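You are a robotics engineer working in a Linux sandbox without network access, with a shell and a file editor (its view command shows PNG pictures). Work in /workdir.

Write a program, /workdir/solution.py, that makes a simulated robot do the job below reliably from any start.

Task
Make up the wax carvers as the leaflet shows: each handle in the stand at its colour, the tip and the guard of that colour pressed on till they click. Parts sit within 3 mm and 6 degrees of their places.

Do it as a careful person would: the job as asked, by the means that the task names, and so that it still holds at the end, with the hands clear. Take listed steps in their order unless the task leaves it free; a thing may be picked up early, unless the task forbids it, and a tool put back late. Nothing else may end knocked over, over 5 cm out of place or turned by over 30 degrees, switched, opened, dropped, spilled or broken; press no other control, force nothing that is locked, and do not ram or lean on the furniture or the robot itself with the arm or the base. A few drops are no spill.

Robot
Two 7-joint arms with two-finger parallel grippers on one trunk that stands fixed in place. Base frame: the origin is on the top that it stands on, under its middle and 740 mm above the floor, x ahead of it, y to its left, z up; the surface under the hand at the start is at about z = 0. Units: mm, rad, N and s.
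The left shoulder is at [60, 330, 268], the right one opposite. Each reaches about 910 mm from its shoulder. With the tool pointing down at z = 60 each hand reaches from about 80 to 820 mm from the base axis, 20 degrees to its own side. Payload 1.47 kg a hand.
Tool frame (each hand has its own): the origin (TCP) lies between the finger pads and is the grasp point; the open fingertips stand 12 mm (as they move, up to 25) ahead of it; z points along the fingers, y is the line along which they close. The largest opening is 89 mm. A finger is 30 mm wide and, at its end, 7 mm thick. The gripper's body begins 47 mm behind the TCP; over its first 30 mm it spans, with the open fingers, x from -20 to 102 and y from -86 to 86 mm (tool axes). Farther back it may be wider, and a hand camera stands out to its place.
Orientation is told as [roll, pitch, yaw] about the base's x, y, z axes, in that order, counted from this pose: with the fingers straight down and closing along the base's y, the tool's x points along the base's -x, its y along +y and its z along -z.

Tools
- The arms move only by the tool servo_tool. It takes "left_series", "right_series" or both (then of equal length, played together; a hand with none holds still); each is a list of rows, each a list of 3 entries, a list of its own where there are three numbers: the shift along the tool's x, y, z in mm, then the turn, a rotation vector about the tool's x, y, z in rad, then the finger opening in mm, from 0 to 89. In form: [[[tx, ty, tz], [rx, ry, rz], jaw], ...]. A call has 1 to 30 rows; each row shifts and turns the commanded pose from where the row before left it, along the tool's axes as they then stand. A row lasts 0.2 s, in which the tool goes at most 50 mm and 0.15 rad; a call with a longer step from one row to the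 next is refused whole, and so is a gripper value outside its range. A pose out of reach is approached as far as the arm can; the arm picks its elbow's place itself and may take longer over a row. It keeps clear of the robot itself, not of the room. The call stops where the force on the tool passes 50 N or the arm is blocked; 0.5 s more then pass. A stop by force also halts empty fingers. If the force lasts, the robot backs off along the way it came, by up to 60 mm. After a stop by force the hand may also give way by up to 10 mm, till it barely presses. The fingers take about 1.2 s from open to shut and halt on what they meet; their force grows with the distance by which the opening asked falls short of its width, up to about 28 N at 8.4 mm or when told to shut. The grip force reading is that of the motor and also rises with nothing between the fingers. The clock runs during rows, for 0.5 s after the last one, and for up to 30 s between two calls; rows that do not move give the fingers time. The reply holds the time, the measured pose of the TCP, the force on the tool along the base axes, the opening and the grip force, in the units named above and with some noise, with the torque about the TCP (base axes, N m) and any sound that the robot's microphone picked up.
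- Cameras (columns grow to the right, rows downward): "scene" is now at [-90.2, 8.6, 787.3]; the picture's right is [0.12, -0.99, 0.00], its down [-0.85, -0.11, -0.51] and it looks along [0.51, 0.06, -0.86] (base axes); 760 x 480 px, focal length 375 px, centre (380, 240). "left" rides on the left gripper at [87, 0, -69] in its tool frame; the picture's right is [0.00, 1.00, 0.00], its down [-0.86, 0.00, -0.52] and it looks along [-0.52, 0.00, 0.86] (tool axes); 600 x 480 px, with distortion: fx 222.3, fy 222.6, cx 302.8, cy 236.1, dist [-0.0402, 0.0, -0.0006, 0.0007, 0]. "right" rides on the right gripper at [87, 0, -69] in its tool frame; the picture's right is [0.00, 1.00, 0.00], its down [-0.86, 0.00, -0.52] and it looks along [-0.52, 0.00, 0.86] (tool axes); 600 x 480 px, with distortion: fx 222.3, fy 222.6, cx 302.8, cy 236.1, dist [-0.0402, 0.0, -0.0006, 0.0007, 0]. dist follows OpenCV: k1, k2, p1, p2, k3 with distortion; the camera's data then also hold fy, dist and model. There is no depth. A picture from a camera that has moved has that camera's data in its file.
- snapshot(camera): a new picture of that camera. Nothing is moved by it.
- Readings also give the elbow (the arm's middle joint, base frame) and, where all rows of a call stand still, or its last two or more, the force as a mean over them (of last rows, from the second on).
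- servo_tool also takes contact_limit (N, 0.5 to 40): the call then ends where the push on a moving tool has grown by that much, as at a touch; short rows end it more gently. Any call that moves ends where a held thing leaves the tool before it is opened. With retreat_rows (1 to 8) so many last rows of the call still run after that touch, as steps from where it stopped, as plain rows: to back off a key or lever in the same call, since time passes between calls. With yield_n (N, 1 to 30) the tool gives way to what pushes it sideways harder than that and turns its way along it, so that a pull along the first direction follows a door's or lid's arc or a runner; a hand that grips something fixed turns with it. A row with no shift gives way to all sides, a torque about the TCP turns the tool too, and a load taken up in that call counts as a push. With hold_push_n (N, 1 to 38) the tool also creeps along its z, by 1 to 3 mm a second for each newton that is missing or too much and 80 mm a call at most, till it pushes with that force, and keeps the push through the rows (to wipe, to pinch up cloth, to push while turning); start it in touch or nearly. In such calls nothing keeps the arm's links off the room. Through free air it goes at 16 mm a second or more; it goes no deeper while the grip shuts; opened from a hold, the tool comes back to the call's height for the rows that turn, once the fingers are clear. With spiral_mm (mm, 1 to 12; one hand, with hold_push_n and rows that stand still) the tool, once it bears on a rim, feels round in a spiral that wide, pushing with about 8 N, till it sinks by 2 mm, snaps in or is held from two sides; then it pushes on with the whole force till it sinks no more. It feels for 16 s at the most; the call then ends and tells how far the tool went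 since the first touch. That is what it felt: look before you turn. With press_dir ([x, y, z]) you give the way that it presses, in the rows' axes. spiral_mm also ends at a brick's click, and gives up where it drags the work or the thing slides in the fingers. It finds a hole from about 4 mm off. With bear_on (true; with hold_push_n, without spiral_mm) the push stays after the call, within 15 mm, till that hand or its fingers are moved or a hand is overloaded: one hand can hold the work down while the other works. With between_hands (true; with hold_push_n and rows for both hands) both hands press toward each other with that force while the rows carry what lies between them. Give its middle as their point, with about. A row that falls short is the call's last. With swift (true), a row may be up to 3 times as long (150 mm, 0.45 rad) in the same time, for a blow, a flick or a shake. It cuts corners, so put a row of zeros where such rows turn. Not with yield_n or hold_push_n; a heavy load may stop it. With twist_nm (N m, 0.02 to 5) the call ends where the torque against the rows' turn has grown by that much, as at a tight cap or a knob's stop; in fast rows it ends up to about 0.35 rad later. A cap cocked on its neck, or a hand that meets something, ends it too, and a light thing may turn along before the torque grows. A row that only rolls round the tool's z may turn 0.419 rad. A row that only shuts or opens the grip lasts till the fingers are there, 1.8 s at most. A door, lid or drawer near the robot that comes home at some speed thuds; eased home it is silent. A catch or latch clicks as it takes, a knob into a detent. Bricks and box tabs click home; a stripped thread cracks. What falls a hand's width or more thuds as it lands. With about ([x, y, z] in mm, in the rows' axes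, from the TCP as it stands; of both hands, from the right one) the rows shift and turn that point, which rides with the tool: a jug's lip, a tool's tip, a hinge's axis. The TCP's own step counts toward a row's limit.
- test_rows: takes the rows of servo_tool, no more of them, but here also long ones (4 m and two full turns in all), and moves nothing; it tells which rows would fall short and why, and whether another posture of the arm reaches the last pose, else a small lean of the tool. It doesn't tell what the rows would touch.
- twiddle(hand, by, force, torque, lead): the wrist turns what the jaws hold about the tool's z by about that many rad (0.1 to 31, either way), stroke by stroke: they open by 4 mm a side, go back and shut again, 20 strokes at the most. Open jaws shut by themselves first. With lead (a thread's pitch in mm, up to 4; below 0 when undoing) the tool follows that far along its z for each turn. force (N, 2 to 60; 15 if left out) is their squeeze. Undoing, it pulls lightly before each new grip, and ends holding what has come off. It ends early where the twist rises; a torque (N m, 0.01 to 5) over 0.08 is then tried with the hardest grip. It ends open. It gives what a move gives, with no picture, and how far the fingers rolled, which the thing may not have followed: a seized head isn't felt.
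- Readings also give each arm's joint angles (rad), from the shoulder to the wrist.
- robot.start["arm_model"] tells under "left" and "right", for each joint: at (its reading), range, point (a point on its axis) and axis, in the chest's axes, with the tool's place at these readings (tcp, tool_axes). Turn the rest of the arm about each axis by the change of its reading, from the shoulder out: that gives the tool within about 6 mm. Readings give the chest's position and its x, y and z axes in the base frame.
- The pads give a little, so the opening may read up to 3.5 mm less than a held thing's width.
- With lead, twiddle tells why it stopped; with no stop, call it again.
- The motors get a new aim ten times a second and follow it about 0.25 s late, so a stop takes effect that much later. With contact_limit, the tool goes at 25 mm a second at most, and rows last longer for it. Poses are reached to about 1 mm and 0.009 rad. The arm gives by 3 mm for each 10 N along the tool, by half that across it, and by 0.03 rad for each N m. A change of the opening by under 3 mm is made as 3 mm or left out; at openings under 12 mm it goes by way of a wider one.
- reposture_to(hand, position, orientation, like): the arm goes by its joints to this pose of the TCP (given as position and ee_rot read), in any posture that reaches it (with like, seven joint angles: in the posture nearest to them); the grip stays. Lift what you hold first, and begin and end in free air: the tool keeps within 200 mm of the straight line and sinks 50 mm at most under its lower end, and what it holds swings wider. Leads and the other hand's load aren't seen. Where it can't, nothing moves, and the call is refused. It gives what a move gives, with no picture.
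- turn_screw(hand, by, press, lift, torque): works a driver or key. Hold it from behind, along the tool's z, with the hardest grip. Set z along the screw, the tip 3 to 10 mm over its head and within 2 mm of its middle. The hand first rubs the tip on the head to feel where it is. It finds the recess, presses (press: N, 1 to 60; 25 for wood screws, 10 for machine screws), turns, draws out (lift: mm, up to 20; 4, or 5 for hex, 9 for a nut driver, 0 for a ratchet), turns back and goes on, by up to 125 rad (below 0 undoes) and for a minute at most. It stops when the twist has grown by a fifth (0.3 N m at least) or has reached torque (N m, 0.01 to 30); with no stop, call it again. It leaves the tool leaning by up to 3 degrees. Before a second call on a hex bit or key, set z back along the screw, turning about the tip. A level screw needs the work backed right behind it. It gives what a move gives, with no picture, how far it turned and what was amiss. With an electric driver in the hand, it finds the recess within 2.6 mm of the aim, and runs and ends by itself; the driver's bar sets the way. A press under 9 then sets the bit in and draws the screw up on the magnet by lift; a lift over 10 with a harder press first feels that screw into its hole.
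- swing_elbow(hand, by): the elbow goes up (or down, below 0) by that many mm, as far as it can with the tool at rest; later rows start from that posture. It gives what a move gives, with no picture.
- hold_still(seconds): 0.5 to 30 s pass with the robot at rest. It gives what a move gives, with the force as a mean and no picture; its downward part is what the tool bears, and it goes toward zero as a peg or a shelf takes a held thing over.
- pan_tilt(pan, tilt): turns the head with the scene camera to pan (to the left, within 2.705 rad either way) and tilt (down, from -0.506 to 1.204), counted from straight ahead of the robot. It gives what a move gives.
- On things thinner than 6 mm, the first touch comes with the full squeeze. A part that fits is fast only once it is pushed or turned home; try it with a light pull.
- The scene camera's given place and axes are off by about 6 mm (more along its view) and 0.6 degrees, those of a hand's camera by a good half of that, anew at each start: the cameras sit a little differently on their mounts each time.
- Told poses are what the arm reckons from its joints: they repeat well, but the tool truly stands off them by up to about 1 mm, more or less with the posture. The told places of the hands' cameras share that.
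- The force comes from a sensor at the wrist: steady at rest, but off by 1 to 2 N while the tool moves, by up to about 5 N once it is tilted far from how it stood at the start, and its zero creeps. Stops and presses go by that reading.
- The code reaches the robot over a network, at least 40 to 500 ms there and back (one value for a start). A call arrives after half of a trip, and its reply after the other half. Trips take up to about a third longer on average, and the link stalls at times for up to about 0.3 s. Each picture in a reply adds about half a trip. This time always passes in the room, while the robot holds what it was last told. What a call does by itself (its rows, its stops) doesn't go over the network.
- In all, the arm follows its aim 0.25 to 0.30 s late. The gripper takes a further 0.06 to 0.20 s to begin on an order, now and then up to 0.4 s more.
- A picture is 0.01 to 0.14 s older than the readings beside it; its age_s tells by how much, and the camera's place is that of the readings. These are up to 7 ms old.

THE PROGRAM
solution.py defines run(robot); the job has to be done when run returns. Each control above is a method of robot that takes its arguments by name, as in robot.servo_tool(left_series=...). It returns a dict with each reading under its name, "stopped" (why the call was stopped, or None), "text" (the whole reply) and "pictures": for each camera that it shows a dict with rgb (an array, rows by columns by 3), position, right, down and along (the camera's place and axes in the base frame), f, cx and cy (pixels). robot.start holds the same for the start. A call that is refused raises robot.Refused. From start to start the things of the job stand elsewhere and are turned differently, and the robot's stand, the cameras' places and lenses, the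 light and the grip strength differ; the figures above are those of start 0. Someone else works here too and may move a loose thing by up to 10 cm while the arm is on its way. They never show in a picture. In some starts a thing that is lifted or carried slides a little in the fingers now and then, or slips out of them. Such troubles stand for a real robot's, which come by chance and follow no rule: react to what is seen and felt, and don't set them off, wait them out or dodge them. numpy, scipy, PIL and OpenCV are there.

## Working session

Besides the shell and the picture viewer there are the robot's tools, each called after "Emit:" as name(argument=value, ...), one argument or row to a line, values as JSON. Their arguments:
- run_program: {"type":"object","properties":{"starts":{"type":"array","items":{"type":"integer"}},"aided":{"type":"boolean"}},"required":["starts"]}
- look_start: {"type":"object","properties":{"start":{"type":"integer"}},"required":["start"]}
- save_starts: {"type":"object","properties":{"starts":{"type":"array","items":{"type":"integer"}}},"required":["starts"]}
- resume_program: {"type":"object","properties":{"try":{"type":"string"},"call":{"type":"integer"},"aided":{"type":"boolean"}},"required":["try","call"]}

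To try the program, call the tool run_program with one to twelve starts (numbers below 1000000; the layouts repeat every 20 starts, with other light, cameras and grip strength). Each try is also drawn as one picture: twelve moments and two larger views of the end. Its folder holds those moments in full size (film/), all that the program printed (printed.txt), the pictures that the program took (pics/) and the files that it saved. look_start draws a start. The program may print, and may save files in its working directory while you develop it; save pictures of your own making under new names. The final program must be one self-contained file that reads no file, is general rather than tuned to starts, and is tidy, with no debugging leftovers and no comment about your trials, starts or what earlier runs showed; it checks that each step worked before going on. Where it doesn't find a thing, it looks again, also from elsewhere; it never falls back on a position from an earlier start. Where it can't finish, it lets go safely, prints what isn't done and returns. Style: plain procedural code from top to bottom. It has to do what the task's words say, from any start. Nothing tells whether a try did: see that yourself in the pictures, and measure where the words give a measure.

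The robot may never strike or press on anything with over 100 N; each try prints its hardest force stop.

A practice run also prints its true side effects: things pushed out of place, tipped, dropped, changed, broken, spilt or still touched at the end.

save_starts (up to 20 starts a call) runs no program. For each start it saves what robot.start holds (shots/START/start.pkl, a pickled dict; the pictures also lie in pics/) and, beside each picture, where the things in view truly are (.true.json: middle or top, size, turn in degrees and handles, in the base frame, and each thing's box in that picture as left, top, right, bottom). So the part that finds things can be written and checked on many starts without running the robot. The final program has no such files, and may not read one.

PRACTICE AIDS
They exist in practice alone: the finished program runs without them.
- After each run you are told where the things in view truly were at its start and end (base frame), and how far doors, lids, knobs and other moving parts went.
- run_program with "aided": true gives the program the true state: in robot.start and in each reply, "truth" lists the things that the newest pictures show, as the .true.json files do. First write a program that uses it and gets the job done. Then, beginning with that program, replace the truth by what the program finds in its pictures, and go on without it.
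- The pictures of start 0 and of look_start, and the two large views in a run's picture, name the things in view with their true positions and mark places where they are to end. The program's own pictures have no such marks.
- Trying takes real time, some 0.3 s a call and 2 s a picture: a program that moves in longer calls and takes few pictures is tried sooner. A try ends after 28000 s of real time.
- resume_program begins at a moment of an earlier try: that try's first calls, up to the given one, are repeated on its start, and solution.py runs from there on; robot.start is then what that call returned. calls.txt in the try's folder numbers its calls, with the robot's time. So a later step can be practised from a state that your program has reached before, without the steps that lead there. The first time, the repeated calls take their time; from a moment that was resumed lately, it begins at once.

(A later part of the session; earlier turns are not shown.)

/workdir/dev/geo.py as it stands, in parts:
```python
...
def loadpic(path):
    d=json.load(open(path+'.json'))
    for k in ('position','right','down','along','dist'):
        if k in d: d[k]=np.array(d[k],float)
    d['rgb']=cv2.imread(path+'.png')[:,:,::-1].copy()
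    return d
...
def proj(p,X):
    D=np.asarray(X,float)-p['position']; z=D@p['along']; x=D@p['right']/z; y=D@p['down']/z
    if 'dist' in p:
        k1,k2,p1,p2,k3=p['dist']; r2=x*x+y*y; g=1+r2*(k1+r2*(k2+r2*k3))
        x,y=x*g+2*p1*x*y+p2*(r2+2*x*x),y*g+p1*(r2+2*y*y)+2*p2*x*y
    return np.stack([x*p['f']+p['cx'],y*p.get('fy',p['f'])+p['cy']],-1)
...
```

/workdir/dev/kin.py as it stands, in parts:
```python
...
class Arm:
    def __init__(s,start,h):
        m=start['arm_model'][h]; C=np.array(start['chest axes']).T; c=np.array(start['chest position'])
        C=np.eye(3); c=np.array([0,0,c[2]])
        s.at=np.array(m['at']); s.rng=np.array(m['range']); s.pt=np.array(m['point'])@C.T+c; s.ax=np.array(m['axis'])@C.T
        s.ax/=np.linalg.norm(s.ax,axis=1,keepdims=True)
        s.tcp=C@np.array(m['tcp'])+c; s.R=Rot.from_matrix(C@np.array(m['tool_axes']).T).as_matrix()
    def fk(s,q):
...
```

View /workdir/pics/a.png

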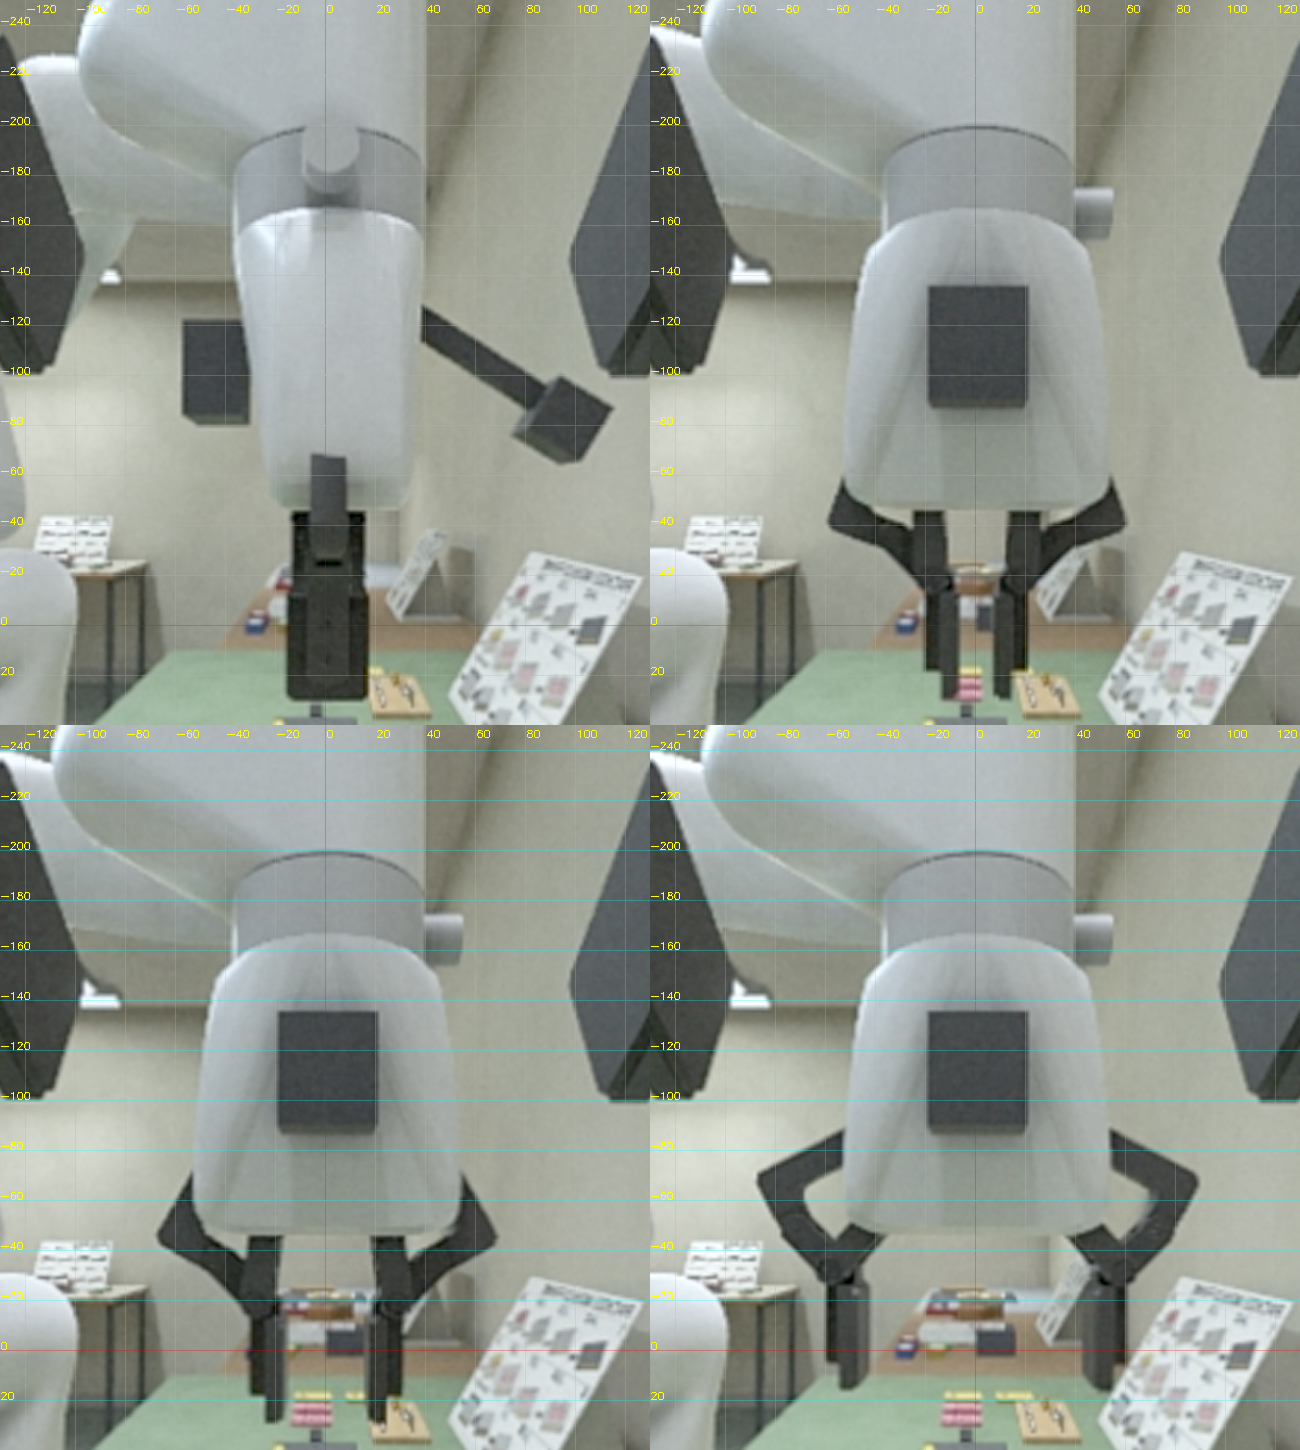

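View /workdir/pics/b.png

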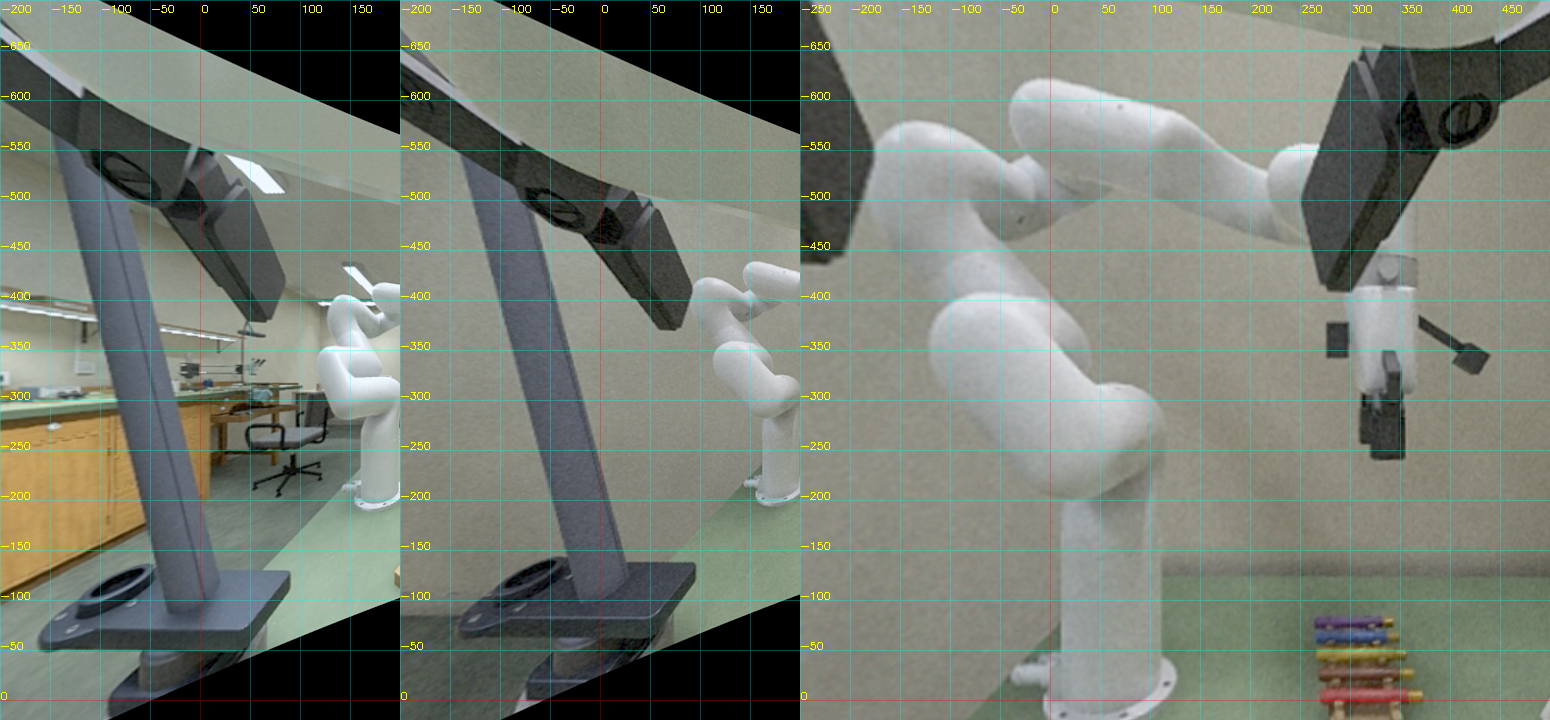

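```bash
mkdir -p /workdir/src; cd /workdir; cat > src/10_head.py <<'EOF'
"""Makes up the wax carvers: handles into the stand, then the tips, then the guards.

Parts that lie are picked from above by one hand and passed to the other, which takes them end on.
Every part is set in with an upright hand, guided by the hand cameras and by touch.
Lengths are in mm and places in the base frame, unless a name or a comment says otherwise.
"""
import cv2
import numpy as np
from scipy import ndimage
from scipy.optimize import least_squares
from scipy.spatial.transform import Rotation

HANDS = ("left", "right")
OTHER = {"left": "right", "right": "left"}
X, Y, Z = np.eye(3)
TOOL_DOWN = np.diag([-1.0, 1.0, -1.0])

link = {}      # the robot and its newest reply
arms = {}      # for each hand: its model, commanded pose, camera mount and load
world = {}     # what has been found in the room


# ---------------------------------------------------------------- geometry

def unit(v):
    v = np.asarray(v, float)
    return v / np.maximum(np.linalg.norm(v, axis=-1, keepdims=True), 1e-12)


def turn(rotvec):
    return Rotation.from_rotvec(rotvec).as_matrix()


def turn_between(a, b):
    """Rotation vector that takes the frame a to the frame b, in the base's axes."""
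    return Rotation.from_matrix(b @ a.T).as_rotvec()


def heading(angle):
    return np.array([np.cos(angle), np.sin(angle), 0.0])


def frame(x, z):
    """Axes, as columns, with this z and with x as near to the given one as it can be."""
    z = unit(z)
    x = unit(x - z * (x @ z))
    return np.column_stack([x, np.cross(z, x), z])


def across(axis):
    """Two directions square to an axis and to each other."""
    return frame(np.eye(3)[np.argmin(np.abs(axis))], axis).T[:2]


def beads(a, b, radius, step=None):
    """A rod from a to b as a row of balls [x, y, z, radius]."""
    a, b = np.asarray(a, float), np.asarray(b, float)
    count = int(np.ceil(np.linalg.norm(b - a) / (step or 0.8 * radius))) + 1
    return np.column_stack([np.linspace(a, b, count), np.full(count, radius)])


def placed(balls, position, axes):
    return np.column_stack([balls[:, :3] @ axes.T + position, balls[:, 3]])


def block(middle, angle, length, width, top):
    """An upright box as its faces [normal, offset]; its length lies along the heading."""
    normals = np.array([heading(angle), -heading(angle), heading(angle + np.pi / 2), -heading(angle + np.pi / 2), Z])
    reach = np.array([length / 2, length / 2, width / 2, width / 2, top])
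    return np.column_stack([normals, normals[:, :2] @ np.asarray(middle)[:2] + reach])


def gap_to_solids(balls, solids):
    """Least gap between balls (..., n, 4) and convex solids."""
    gap = np.full(balls.shape[:-2], 1e3)
    for faces in solids:
        outside = (balls[..., :3] @ faces[:, :3].T - faces[:, 3]).max(-1)
        gap = np.minimum(gap, (outside - balls[..., 3]).min(-1))
    return gap


def gap_to_balls(balls, others):
    """Least gap between balls (..., n, 4) and other balls (..., m, 4)."""
    if others.shape[-2] == 0:
        return np.full(balls.shape[:-2], 1e3)
    a, b = balls[..., :3], others[..., :3]
    square = (a * a).sum(-1)[..., :, None] + (b * b).sum(-1)[..., None, :] - 2 * a @ np.swapaxes(b, -1, -2)
    return (np.sqrt(np.maximum(square, 0)) - balls[..., :, None, 3] - others[..., None, :, 3]).min((-1, -2))

EOF
cat > src/20_arm.py <<'EOF'

# ---------------------------------------------------------------- the robot's shape and postures

# Rods (joints before it, one end, other end, radius) of an arm with all joints at zero, from its shoulder.
ARM_RODS = [(0, (0, 0, -240), (0, 0, -110), 48), (1, (0, 0, -100), (0, 15, 0), 50),
            (2, (0, 0, 0), (0, -85, 0), 48), (2, (0, -85, 0), (0, -85, 125), 48), (2, (0, -85, 125), (0, 0, 125), 48),
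            (3, (0, 0, 150), (10, -10, 290), 48), (3, (10, -10, 290), (52, 0, 293), 48),
            (4, (52, 0, 293), (52, 75, 293), 45), (4, (52, 75, 293), (-25, 75, 400), 42),
            (4, (-25, 75, 400), (-25, 0, 400), 42), (4, (-25, 0, 400), (-25, 0, 520), 42),
            (5, (-25, 0, 520), (-25, 55, 635), 40), (6, (-25, 0, 635), (-101, 0, 625), 44),
            (6, (-101, 0, 625), (-101, 0, 710), 42)]
CAMERA_POST = np.vstack([beads((0, 0, 110), (-150, 0, 720), 32), beads((0, 0, 0), (0, 0, 50), 50)]
                        + [beads((-100, side, 97), (62, side, 97), 17) for side in (-20, 0, 20)])
FINGER_REACH = 25.0


def finger_balls(jaw):
    """The two fingers and their links, in the tool's axes."""
    half, back = jaw / 2, 13 * (jaw / 89) ** 2.5
    rods = [beads((-11.5, half + 3.5, z - back), (11.5, half + 3.5, z - back), 3.5, 4) for z in (21.5, 16.5)]
    rods += [beads((-9, half + 6.5, z - back), (9, half + 6.5, z - back), 6.5, 6) for z in (9, 0, -9)]
    rods += [beads((x, half + 13, -20 - back), (x, 0.4 * half + 16, -44), 9) for x in (-6, 6)]
    rods.append(beads((0, half + 15, -22 - back), (0, 0.85 * half + 45, -44 - 2 * back), 8))
    one = np.vstack(rods)
    return np.vstack([one, one * [1, -1, 1, 1]])


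def palm_balls():
    """The gripper's body with its camera, in the tool's axes."""
    rods = [beads((x, -40, -59), (x, 40, -59), 13) for x in (-11, 11)]
    rods += [beads((0, -24, z), (0, 24, z), radius) for z, radius in ((-80, 31), (-105, 35), (-130, 38))]
    rods += [beads((40, 0, -120), (85, 0, -90), 9), beads((95, -4, -83), (95, 4, -83), 20),
             beads((-40, 0, -92), (-40, 0, -112), 23)]
    return np.vstack(rods)


def read_arm_model(hand):
    """Turns the told joint axes back to the zero posture, from which all others are reckoned."""
    start = link["robot"].start
    told = start["arm_model"][hand]
    axes, shift = np.eye(3), np.array([0, 0, start["chest position"][2]], float)
    points, directions = [], []
    for point, axis, angle in zip(told["point"], told["axis"], told["at"]):
        points.append(axes @ point + shift)
        directions.append(np.round(axes @ axis))
        undo = turn(-angle * unit(axes @ axis))
        axes, shift = undo @ axes, undo @ (shift - points[-1]) + points[-1]
    rods = [beads(points[0] + a, points[0] + b, radius, radius) for _, a, b, radius in ARM_RODS]
    arms[hand] = {"points": np.array(points), "directions": np.array(directions), "range": np.array(told["range"]),
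                  "tcp": axes @ told["tcp"] + shift, "tool": np.round(axes @ np.array(told["tool_axes"]).T),
                  "balls": np.vstack(rods), "owner": np.repeat([rod[0] for rod in ARM_RODS], [len(r) for r in rods]),
                  "load": np.zeros((0, 4))}


def link_frames(hand, postures):
    """How each link is turned and shifted from the zero posture; postures has a row of seven angles each."""
    arm = arms[hand]
    axes, shifts = [np.tile(np.eye(3), (len(postures), 1, 1))], [np.zeros((len(postures), 3))]
    for point, direction, angles in zip(arm["points"], arm["directions"], np.transpose(postures)):
        axes.append(axes[-1] @ turn(angles[:, None] * direction))
        shifts.append(shifts[-1] + (axes[-2] - axes[-1]) @ point)
    return np.stack(axes, 1), np.stack(shifts, 1)


def postures_for(hand, position, axes):
    """The family of postures that give a tool pose, taken along the last joint's angle."""
    arm = arms[hand]
    shoulder, sense = arm["points"][0], arm["directions"][0, 2]
    upper, fore = arm["points"][3] - shoulder, arm["points"][5] - arm["points"][3]
    q7 = np.arange(-2.95, 2.96, 0.04)
    wrist_axes = axes @ arm["tool"].T @ turn(-sense * q7[:, None] * Z)
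    reach = position - wrist_axes @ (arm["tcp"] - arm["points"][5]) - shoulder
    bend = ((reach ** 2).sum(1) - upper @ upper - fore @ fore) / (2 * np.linalg.norm(upper) * np.linalg.norm(fore))
    q4 = np.arccos(np.clip(bend, -1, 1)) + np.arctan2(upper[0], upper[2]) - np.arctan2(fore[0], fore[2])
    elbow = turn(q4[:, None] * Y)
    line, line_zero, hinge = unit(reach), unit(upper + elbow @ fore), wrist_axes @ Y
    along = (line_zero * (elbow @ Z)).sum(1)
    side_zero = unit(elbow @ Z - along[:, None] * line_zero)
    tip = (line * hinge).sum(1)
    first = unit(hinge - tip[:, None] * line)
    share = -along * tip / np.sqrt(np.maximum((1 - along ** 2) * (1 - tip ** 2), 1e-12))
    solved = (np.abs(bend) < 0.995) & (np.abs(share) < 1)
    found = []
    for sign in (1, -1):
        side = share[:, None] * first + sign * np.sqrt(np.maximum(1 - share ** 2, 0))[:, None] * np.cross(line, first)
        ball = np.stack([line, side, np.cross(line, side)], 2) @ np.stack([line_zero, side_zero, np.cross(line_zero, side_zero)], 1)
        rest = np.swapaxes(ball @ elbow, 1, 2) @ wrist_axes
        q5, q6 = sense * np.arctan2(-rest[:, 0, 1], rest[:, 1, 1]), np.arctan2(-rest[:, 2, 0], rest[:, 2, 2])
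        for flip in (1, -1):
            q1 = sense * np.arctan2(flip * ball[:, 1, 2], flip * ball[:, 0, 2])
            q2 = flip * np.arccos(np.clip(ball[:, 2, 2], -1, 1))
            q3 = sense * np.arctan2(flip * ball[:, 2, 1], -flip * ball[:, 2, 0])
            found.append(np.column_stack([q1, q2, q3, q4, q5, q6, q7])[solved])
    found = np.vstack(found)
    return found[within_range(hand, found) & (np.abs(found[:, [0, 2, 4]]) < [2.4, 2.0, 2.2]).all(1)]


def within_range(hand, postures, margin=0.07):
    limits = arms[hand]["range"]
    return ((postures > limits[:, 0] + margin) & (postures < limits[:, 1] - margin)).all(1)


def follow(hand, posture, position, axes):
    """The postures that the arm passes on a straight move of its tool; None if it can't get there."""
    arm, passed = arms[hand], [np.array(posture, float)]
    for _ in range(120):
        turns, shifts = (part[0] for part in link_frames(hand, passed[-1][None]))
        tcp = turns[7] @ arm["tcp"] + shifts[7]
        error = np.r_[(position - tcp) / 200, turn_between(turns[7] @ arm["tool"], axes)]
        if np.linalg.norm(error) < 0.004:
            return np.array(passed) if within_range(hand, np.array(passed), 0.03).all() else None
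        directions = np.einsum("nij,nj->ni", turns[:7], arm["directions"])
        levers = tcp - np.einsum("nij,nj->ni", turns[:7], arm["points"]) - shifts[:7]
        jacobian = np.vstack([np.cross(directions, levers).T / 200, directions.T])
        step = jacobian.T @ np.linalg.solve(jacobian @ jacobian.T + 1e-4 * np.eye(6), error)
        passed.append(passed[-1] + step * min(1, 0.08 / np.abs(step).max()))
    return None


def arm_balls(hand, postures, jaw):
    """The balls of the arm's links, and those of its hand with the load, in each posture."""
    arm = arms[hand]
    turns, shifts = link_frames(hand, postures)
    links = np.einsum("nkij,kj->nki", turns[:, arm["owner"]], arm["balls"][:, :3]) + shifts[:, arm["owner"]]
    gripper = placed(np.vstack([palm_balls(), finger_balls(jaw)[::3], arm["load"]]), arm["tcp"], arm["tool"])
    carried = gripper[:, :3] @ np.swapaxes(turns[:, 7], 1, 2) + shifts[:, 7, None]
    return tuple(np.concatenate([centres, np.broadcast_to(radii[:, None], centres.shape[:2] + (1,))], 2)
                 for centres, radii in ((links, arm["balls"][:, 3]), (carried, gripper[:, 3])))

EOF
cat > dev/t_arm.py <<'EOF'
import sys,pickle,types,time; sys.path.insert(0,'/workdir/dev')
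import geo
for f in('10_head','20_arm'): exec(open(f'/workdir/src/{f}.py').read())
np.set_printoptions(precision=3,suppress=True)
d=pickle.load(open('/workdir/shots/2/start.pkl','rb')); link['robot']=types.SimpleNamespace(start=d)
for h in HANDS:
    read_arm_model(h)
    p=np.array(d[h+'_position']);R=Rotation.from_euler('xyz',d[h+'_ee_rot']).as_matrix()@TOOL_DOWN
    t=time.time();Q=postures_for(h,p,R);print(time.time()-t,len(Q),Q[np.argmin(np.abs(Q-d[h+'_joint angles']).sum(1))],d[h+'_joint angles'])
    T,s=link_frames(h,Q);print(np.abs(T[:,7]@arms[h]['tcp']+s[:,7]-p).max(),np.abs(T[:,7]@arms[h]['tool']-R).max())
R=frame(X,-Z);t=time.time()
F=follow('right',[1.312,-1.194,-0.827,2.442,-0.759,1.696,0.812],np.array([350,-100,260.]),R);print(time.time()-t,len(F),F[-1],[1.833,-0.67,-0.93,2.269,-0.536,1.351,1.15])
F=follow('right',[1.311, -1.201, -0.827, 2.445, -0.761, 1.695, 0.812],np.array([350,-330,260.]),frame(-Y,-Z));print(F[-1],[0.941, -0.897, -0.688, 2.482, -0.522, 1.45, 2.112])
def over(p,sets):
    im=p['rgb'].copy()
    im=cv2.resize(im,None,fx=1.5,fy=1.5); m=np.zeros(im.shape[:2],np.uint8)
    for B in sets:
        for b in B:
            D=b[:3]-p['position'];dist=np.linalg.norm(D)
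            if D@p['along']<0.35*dist: continue
            e=across(D/dist);a=np.linspace(0,6.28,20)[:,None]
            uv=geo.proj(p,b[:3]+b[3]*(np.cos(a)*e[0]+np.sin(a)*e[1]))*1.5
            cv2.fillPoly(m,[np.int32(uv)],1)
    cv2.drawContours(im,cv2.findContours(m,cv2.RETR_LIST,cv2.CHAIN_APPROX_NONE)[0],-1,(255,0,0),1); return im
P='/workdir/runs/004_start2/pics/'
L=lambda h,q,j=89:[b[0] for b in arm_balls(h,np.array([q]),j)]
a=over(geo.loadpic(P+'054_right'),L('left',[0.002,-0.73,-0.003,2.564,-0.002,1.309,0.002])+[CAMERA_POST])
b=over(geo.loadpic(P+'050_left'),L('right',[0.593,-0.74,-0.463,2.508,-0.316,1.332,0.318])+[CAMERA_POST])
out=[np.hstack([a,b])]
row=[]
for s in(8,6):
    d=pickle.load(open(f'/workdir/shots/{s}/start.pkl','rb'))
    row.append(cv2.resize(over(d['pictures']['scene'],L('left',d['left_joint angles'])+L('right',d['right_joint angles'])+[CAMERA_POST[:8],CAMERA_POST[26:]]),(900,568)))
out.append(np.hstack(row))
cv2.imwrite('/workdir/pics/a.png',np.vstack(out)[:,:,::-1])
EOF
python3 dev/t_arm.py
```

```text
0.0012633800506591797 48 [ 0.901 -0.364 -0.708  2.199 -0.247  1.234 -2.83 ] [0.935, -0.374, -0.735, 2.197, -0.262, 1.237, -2.817]
0.10760229900637341 7.771561172376096e-16
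0.0007665157318115234 45 [ 0.849 -0.313 -0.199  2.106 -0.063  1.346 -2.47 ] [0.824, -0.312, -0.178, 2.107, -0.056, 1.346, -2.475]
0.07900232634523263 8.239936510889834e-16
0.0029859542846679688 8 [ 1.828 -0.673 -0.924  2.273 -0.538  1.349  1.155] [1.833, -0.67, -0.93, 2.269, -0.536, 1.351, 1.15]
[ 0.951 -0.908 -0.692  2.484 -0.531  1.455  2.118] [0.941, -0.897, -0.688, 2.482, -0.522, 1.45, 2.112]
```

View /workdir/pics/a.png

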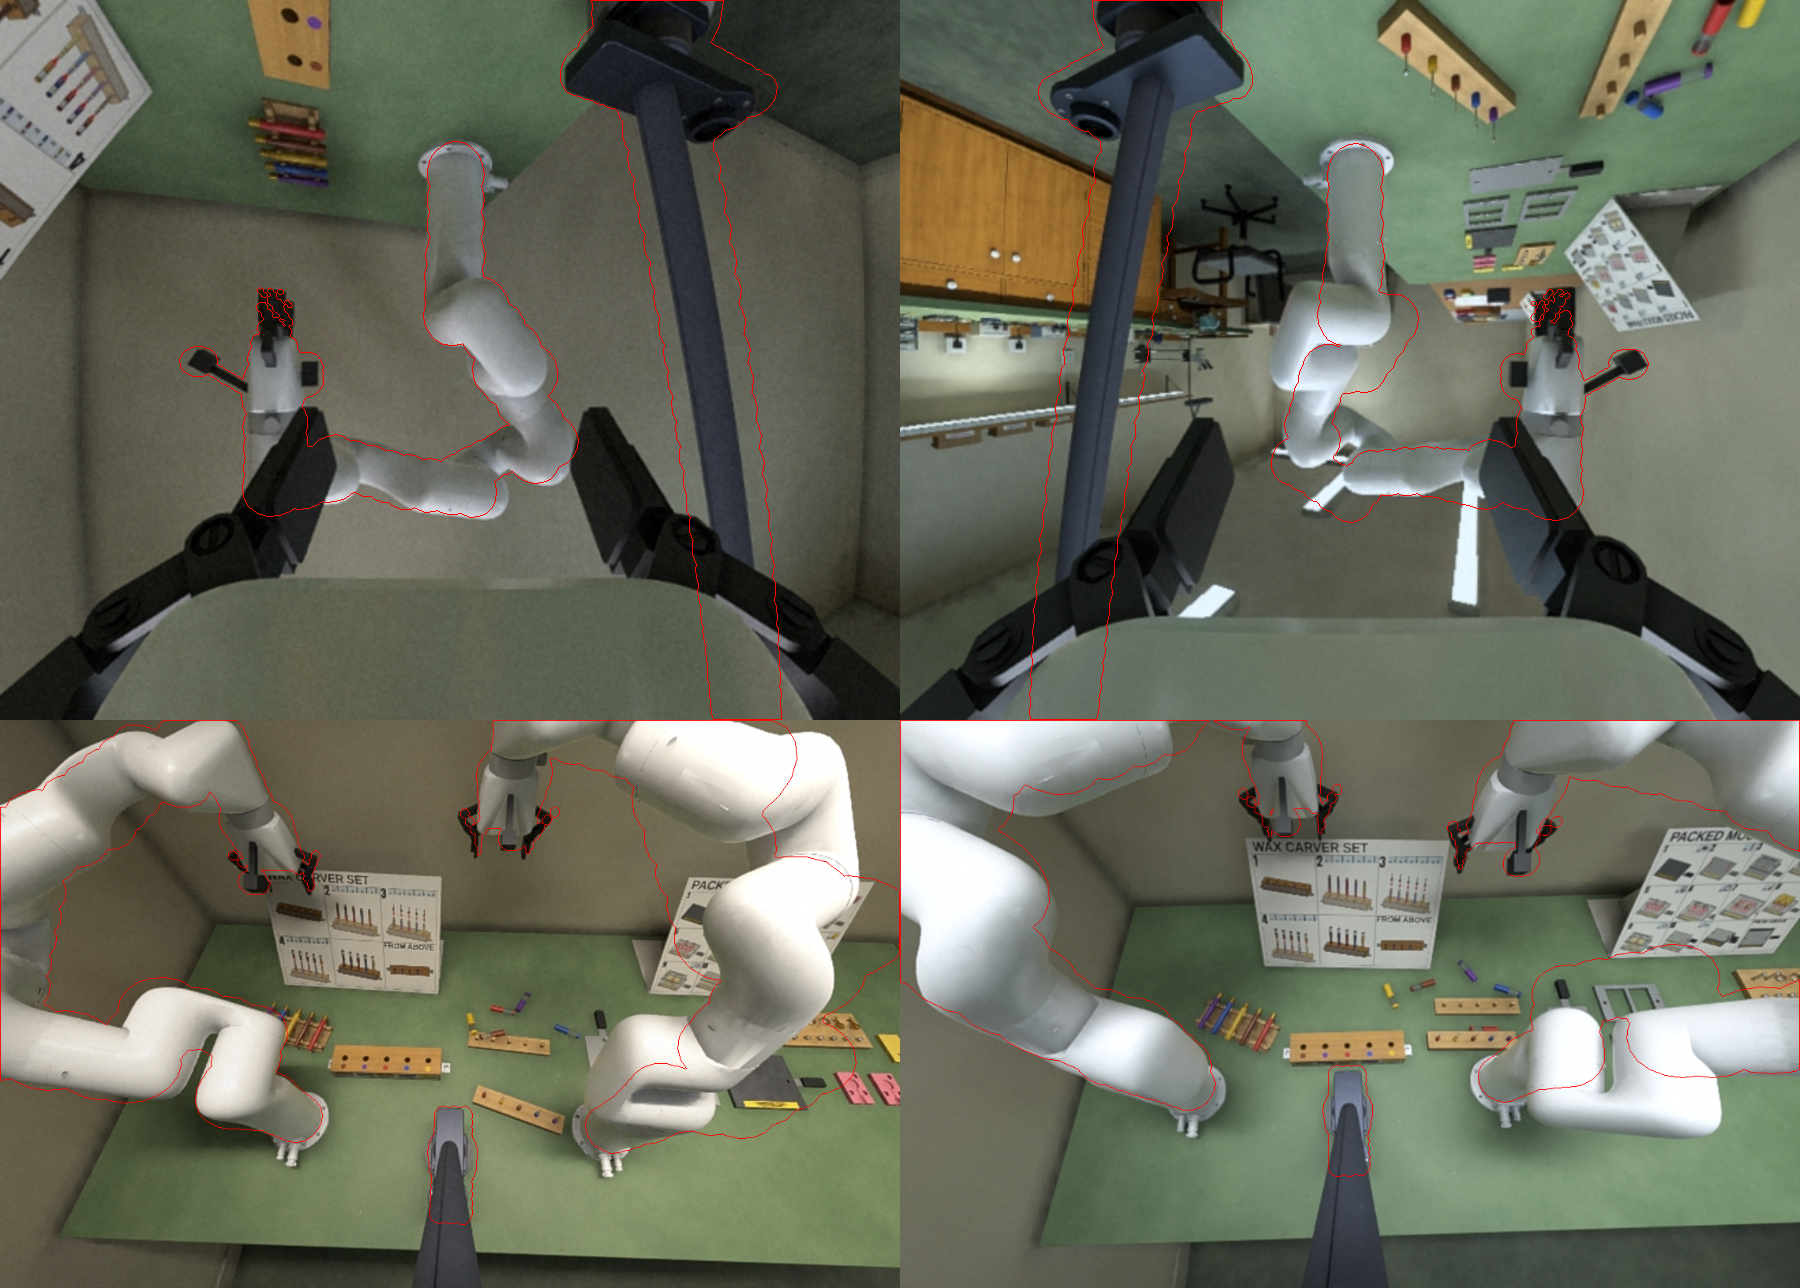

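```bash
cd /workdir; python3 - <<'EOF'
import re
s=open('src/20_arm.py').read()
s=s.replace("    rods = [beads(points[0] + a, points[0] + b, radius, radius) for _, a, b, radius in ARM_RODS]","    mirror = np.array([1, np.sign(points[0][1]), 1])\n    rods = [beads(points[0] + mirror * a, points[0] + mirror * b, radius, radius) for _, a, b, radius in ARM_RODS]")
s=s.replace("of an arm with all joints at zero, from its shoulder.","of the left arm with all joints at zero, from its shoulder.")
s=s.replace("(-150, 0, 720), 32)","(-150, 0, 720), 28)")
open('src/20_arm.py','w').write(s)
EOF
python3 - <<'EOF'
import sys,pickle; sys.path.insert(0,'/workdir/dev')
from geo import *
np.set_printoptions(precision=2,suppress=True,linewidth=200)
tiles=[]
for s in range(20):
    d=pickle.load(open(f'shots/{s}/start.pkl','rb'))
    row=[]
    for cam in('scene','left','right'):
        p=d['pictures'][cam]; im=cv2.GaussianBlur(p['rgb'].astype(np.float32),(0,0),1.0)+1
        a=np.log(im[...,0]/im[...,1]); b=np.log(im[...,2]/im[...,1])
        m=(a+b<-0.3)&(a<0)&(b<0)&(im[...,1]>45)
        g=np.array([np.median(a[m]),np.median(b[m])])
        row.append(np.r_[g,np.median(im[...,1][m]),p['f']])
    print(s,*row, d['pictures']['left']['dist'][:1],d['pictures']['right']['dist'][:1],d['pictures']['left']['cx'],d['pictures']['right']['cy'])
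    tiles.append(cv2.resize(d['pictures']['right']['rgb'][:300],None,fx=0.75,fy=0.75,interpolation=cv2.INTER_AREA))
cv2.imwrite('pics/a.png',np.vstack([np.hstack(tiles[i:i+4]) for i in range(0,20,4)])[:,:,::-1])
EOF
```

```text
0 [ -0.08  -0.4   98.04 375.2 ] [ -0.15  -0.37  83.11 222.3 ] [ -0.11  -0.38  95.23 222.3 ] [-0.04] [-0.04] 302.8 236.1
1 [ -0.19  -0.27 113.19 326.4 ] [ -0.19  -0.28  96.41 222.3 ] [ -0.18  -0.29 110.42 222.3 ] [-0.04] [-0.04] 302.8 236.1
2 [ -0.16  -0.3   92.83 330.4 ] [ -0.23  -0.25 110.16 222.3 ] [ -0.18  -0.25 112.67 222.3 ] [-0.04] [-0.04] 302.8 236.1
3 [ -0.12  -0.34 104.47 372.2 ] [ -0.17  -0.33 100.31 222.3 ] [ -0.18  -0.31 105.62 222.3 ] [-0.04] [-0.04] 302.8 236.1
4 [ -0.2   -0.28 114.61 313.9 ] [ -0.19  -0.32  87.66 222.3 ] [ -0.18  -0.3  108.52 222.3 ] [-0.04] [-0.04] 302.8 236.1
5 [ -0.17  -0.28 120.63 369.3 ] [ -0.15  -0.33 106.08 222.3 ] [ -0.18  -0.31 106.74 222.3 ] [-0.04] [-0.04] 302.8 236.1
6 [ -0.2   -0.26 128.39 298.7 ] [ -0.16  -0.31  90.92 222.3 ] [ -0.18  -0.28 131.51 222.3 ] [-0.04] [-0.04] 302.8 236.1
7 [ -0.07  -0.37 112.16 303.  ] [ -0.09  -0.38 122.99 222.3 ] [ -0.12  -0.35 128.55 222.3 ] [-0.04] [-0.04] 302.8 236.1
8 [ -0.12  -0.36 127.48 291.4 ] [ -0.06  -0.39 133.41 222.3 ] [ -0.12  -0.34 131.36 222.3 ] [-0.04] [-0.04] 302.8 236.1
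9 [ -0.18  -0.32 113.08 324.9 ] [ -0.11  -0.38  93.82 222.3 ] [ -0.11  -0.35 115.89 222.3 ] [-0.04] [-0.04] 302.8 236.1
10 [ -0.15  -0.28 114.9  287.6 ] [ -0.12  -0.33  88.55 222.3 ] [ -0.15  -0.3  122.7  222.3 ] [-0.04] [-0.04] 302.8 236.1
11 [ -0.12  -0.38 104.35 288.2 ] [ -0.18  -0.38 117.28 222.3 ] [ -0.21  -0.34 120.99 222.3 ] [-0.04] [-0.04] 302.8 236.1
12 [ -0.09  -0.39 118.47 292.5 ] [ -0.11  -0.38 125.95 222.3 ] [ -0.08  -0.38 118.8  222.3 ] [-0.04] [-0.04] 302.8 236.1
13 [ -0.1   -0.35 129.67 284.7 ] [ -0.13  -0.35 146.62 222.3 ] [ -0.08  -0.38 135.74 222.3 ] [-0.04] [-0.04] 302.8 236.1
14 [ -0.09  -0.4  107.58 285.  ] [ -0.13  -0.4   99.09 222.3 ] [ -0.15  -0.34 112.25 222.3 ] [-0.04] [-0.04] 302.8 236.1
15 [ -0.11  -0.42 115.91 385.9 ] [ -0.1   -0.45 110.26 222.3 ] [ -0.07  -0.41 146.58 222.3 ] [-0.04] [-0.04] 302.8 236.1
16 [ -0.19  -0.31  96.11 316.3 ] [ -0.1   -0.42  78.27 222.3 ] [ -0.2   -0.33 113.14 222.3 ] [-0.04] [-0.04] 302.8 236.1
17 [ -0.18  -0.31 104.1  369.6 ] [ -0.11  -0.38  95.52 222.3 ] [ -0.16  -0.31 118.81 222.3 ] [-0.04] [-0.04] 302.8 236.1
18 [ -0.19  -0.3  100.99 314.1 ] [ -0.18  -0.31  92.88 222.3 ] [ -0.14  -0.32 104.61 222.3 ] [-0.04] [-0.04] 302.8 236.1
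19 [ -0.12  -0.32 105.92 338.7 ] [ -0.17  -0.3  118.47 222.3 ] [ -0.13  -0.29 127.84 222.3 ] [-0.04] [-0.04] 302.8 236.1
```

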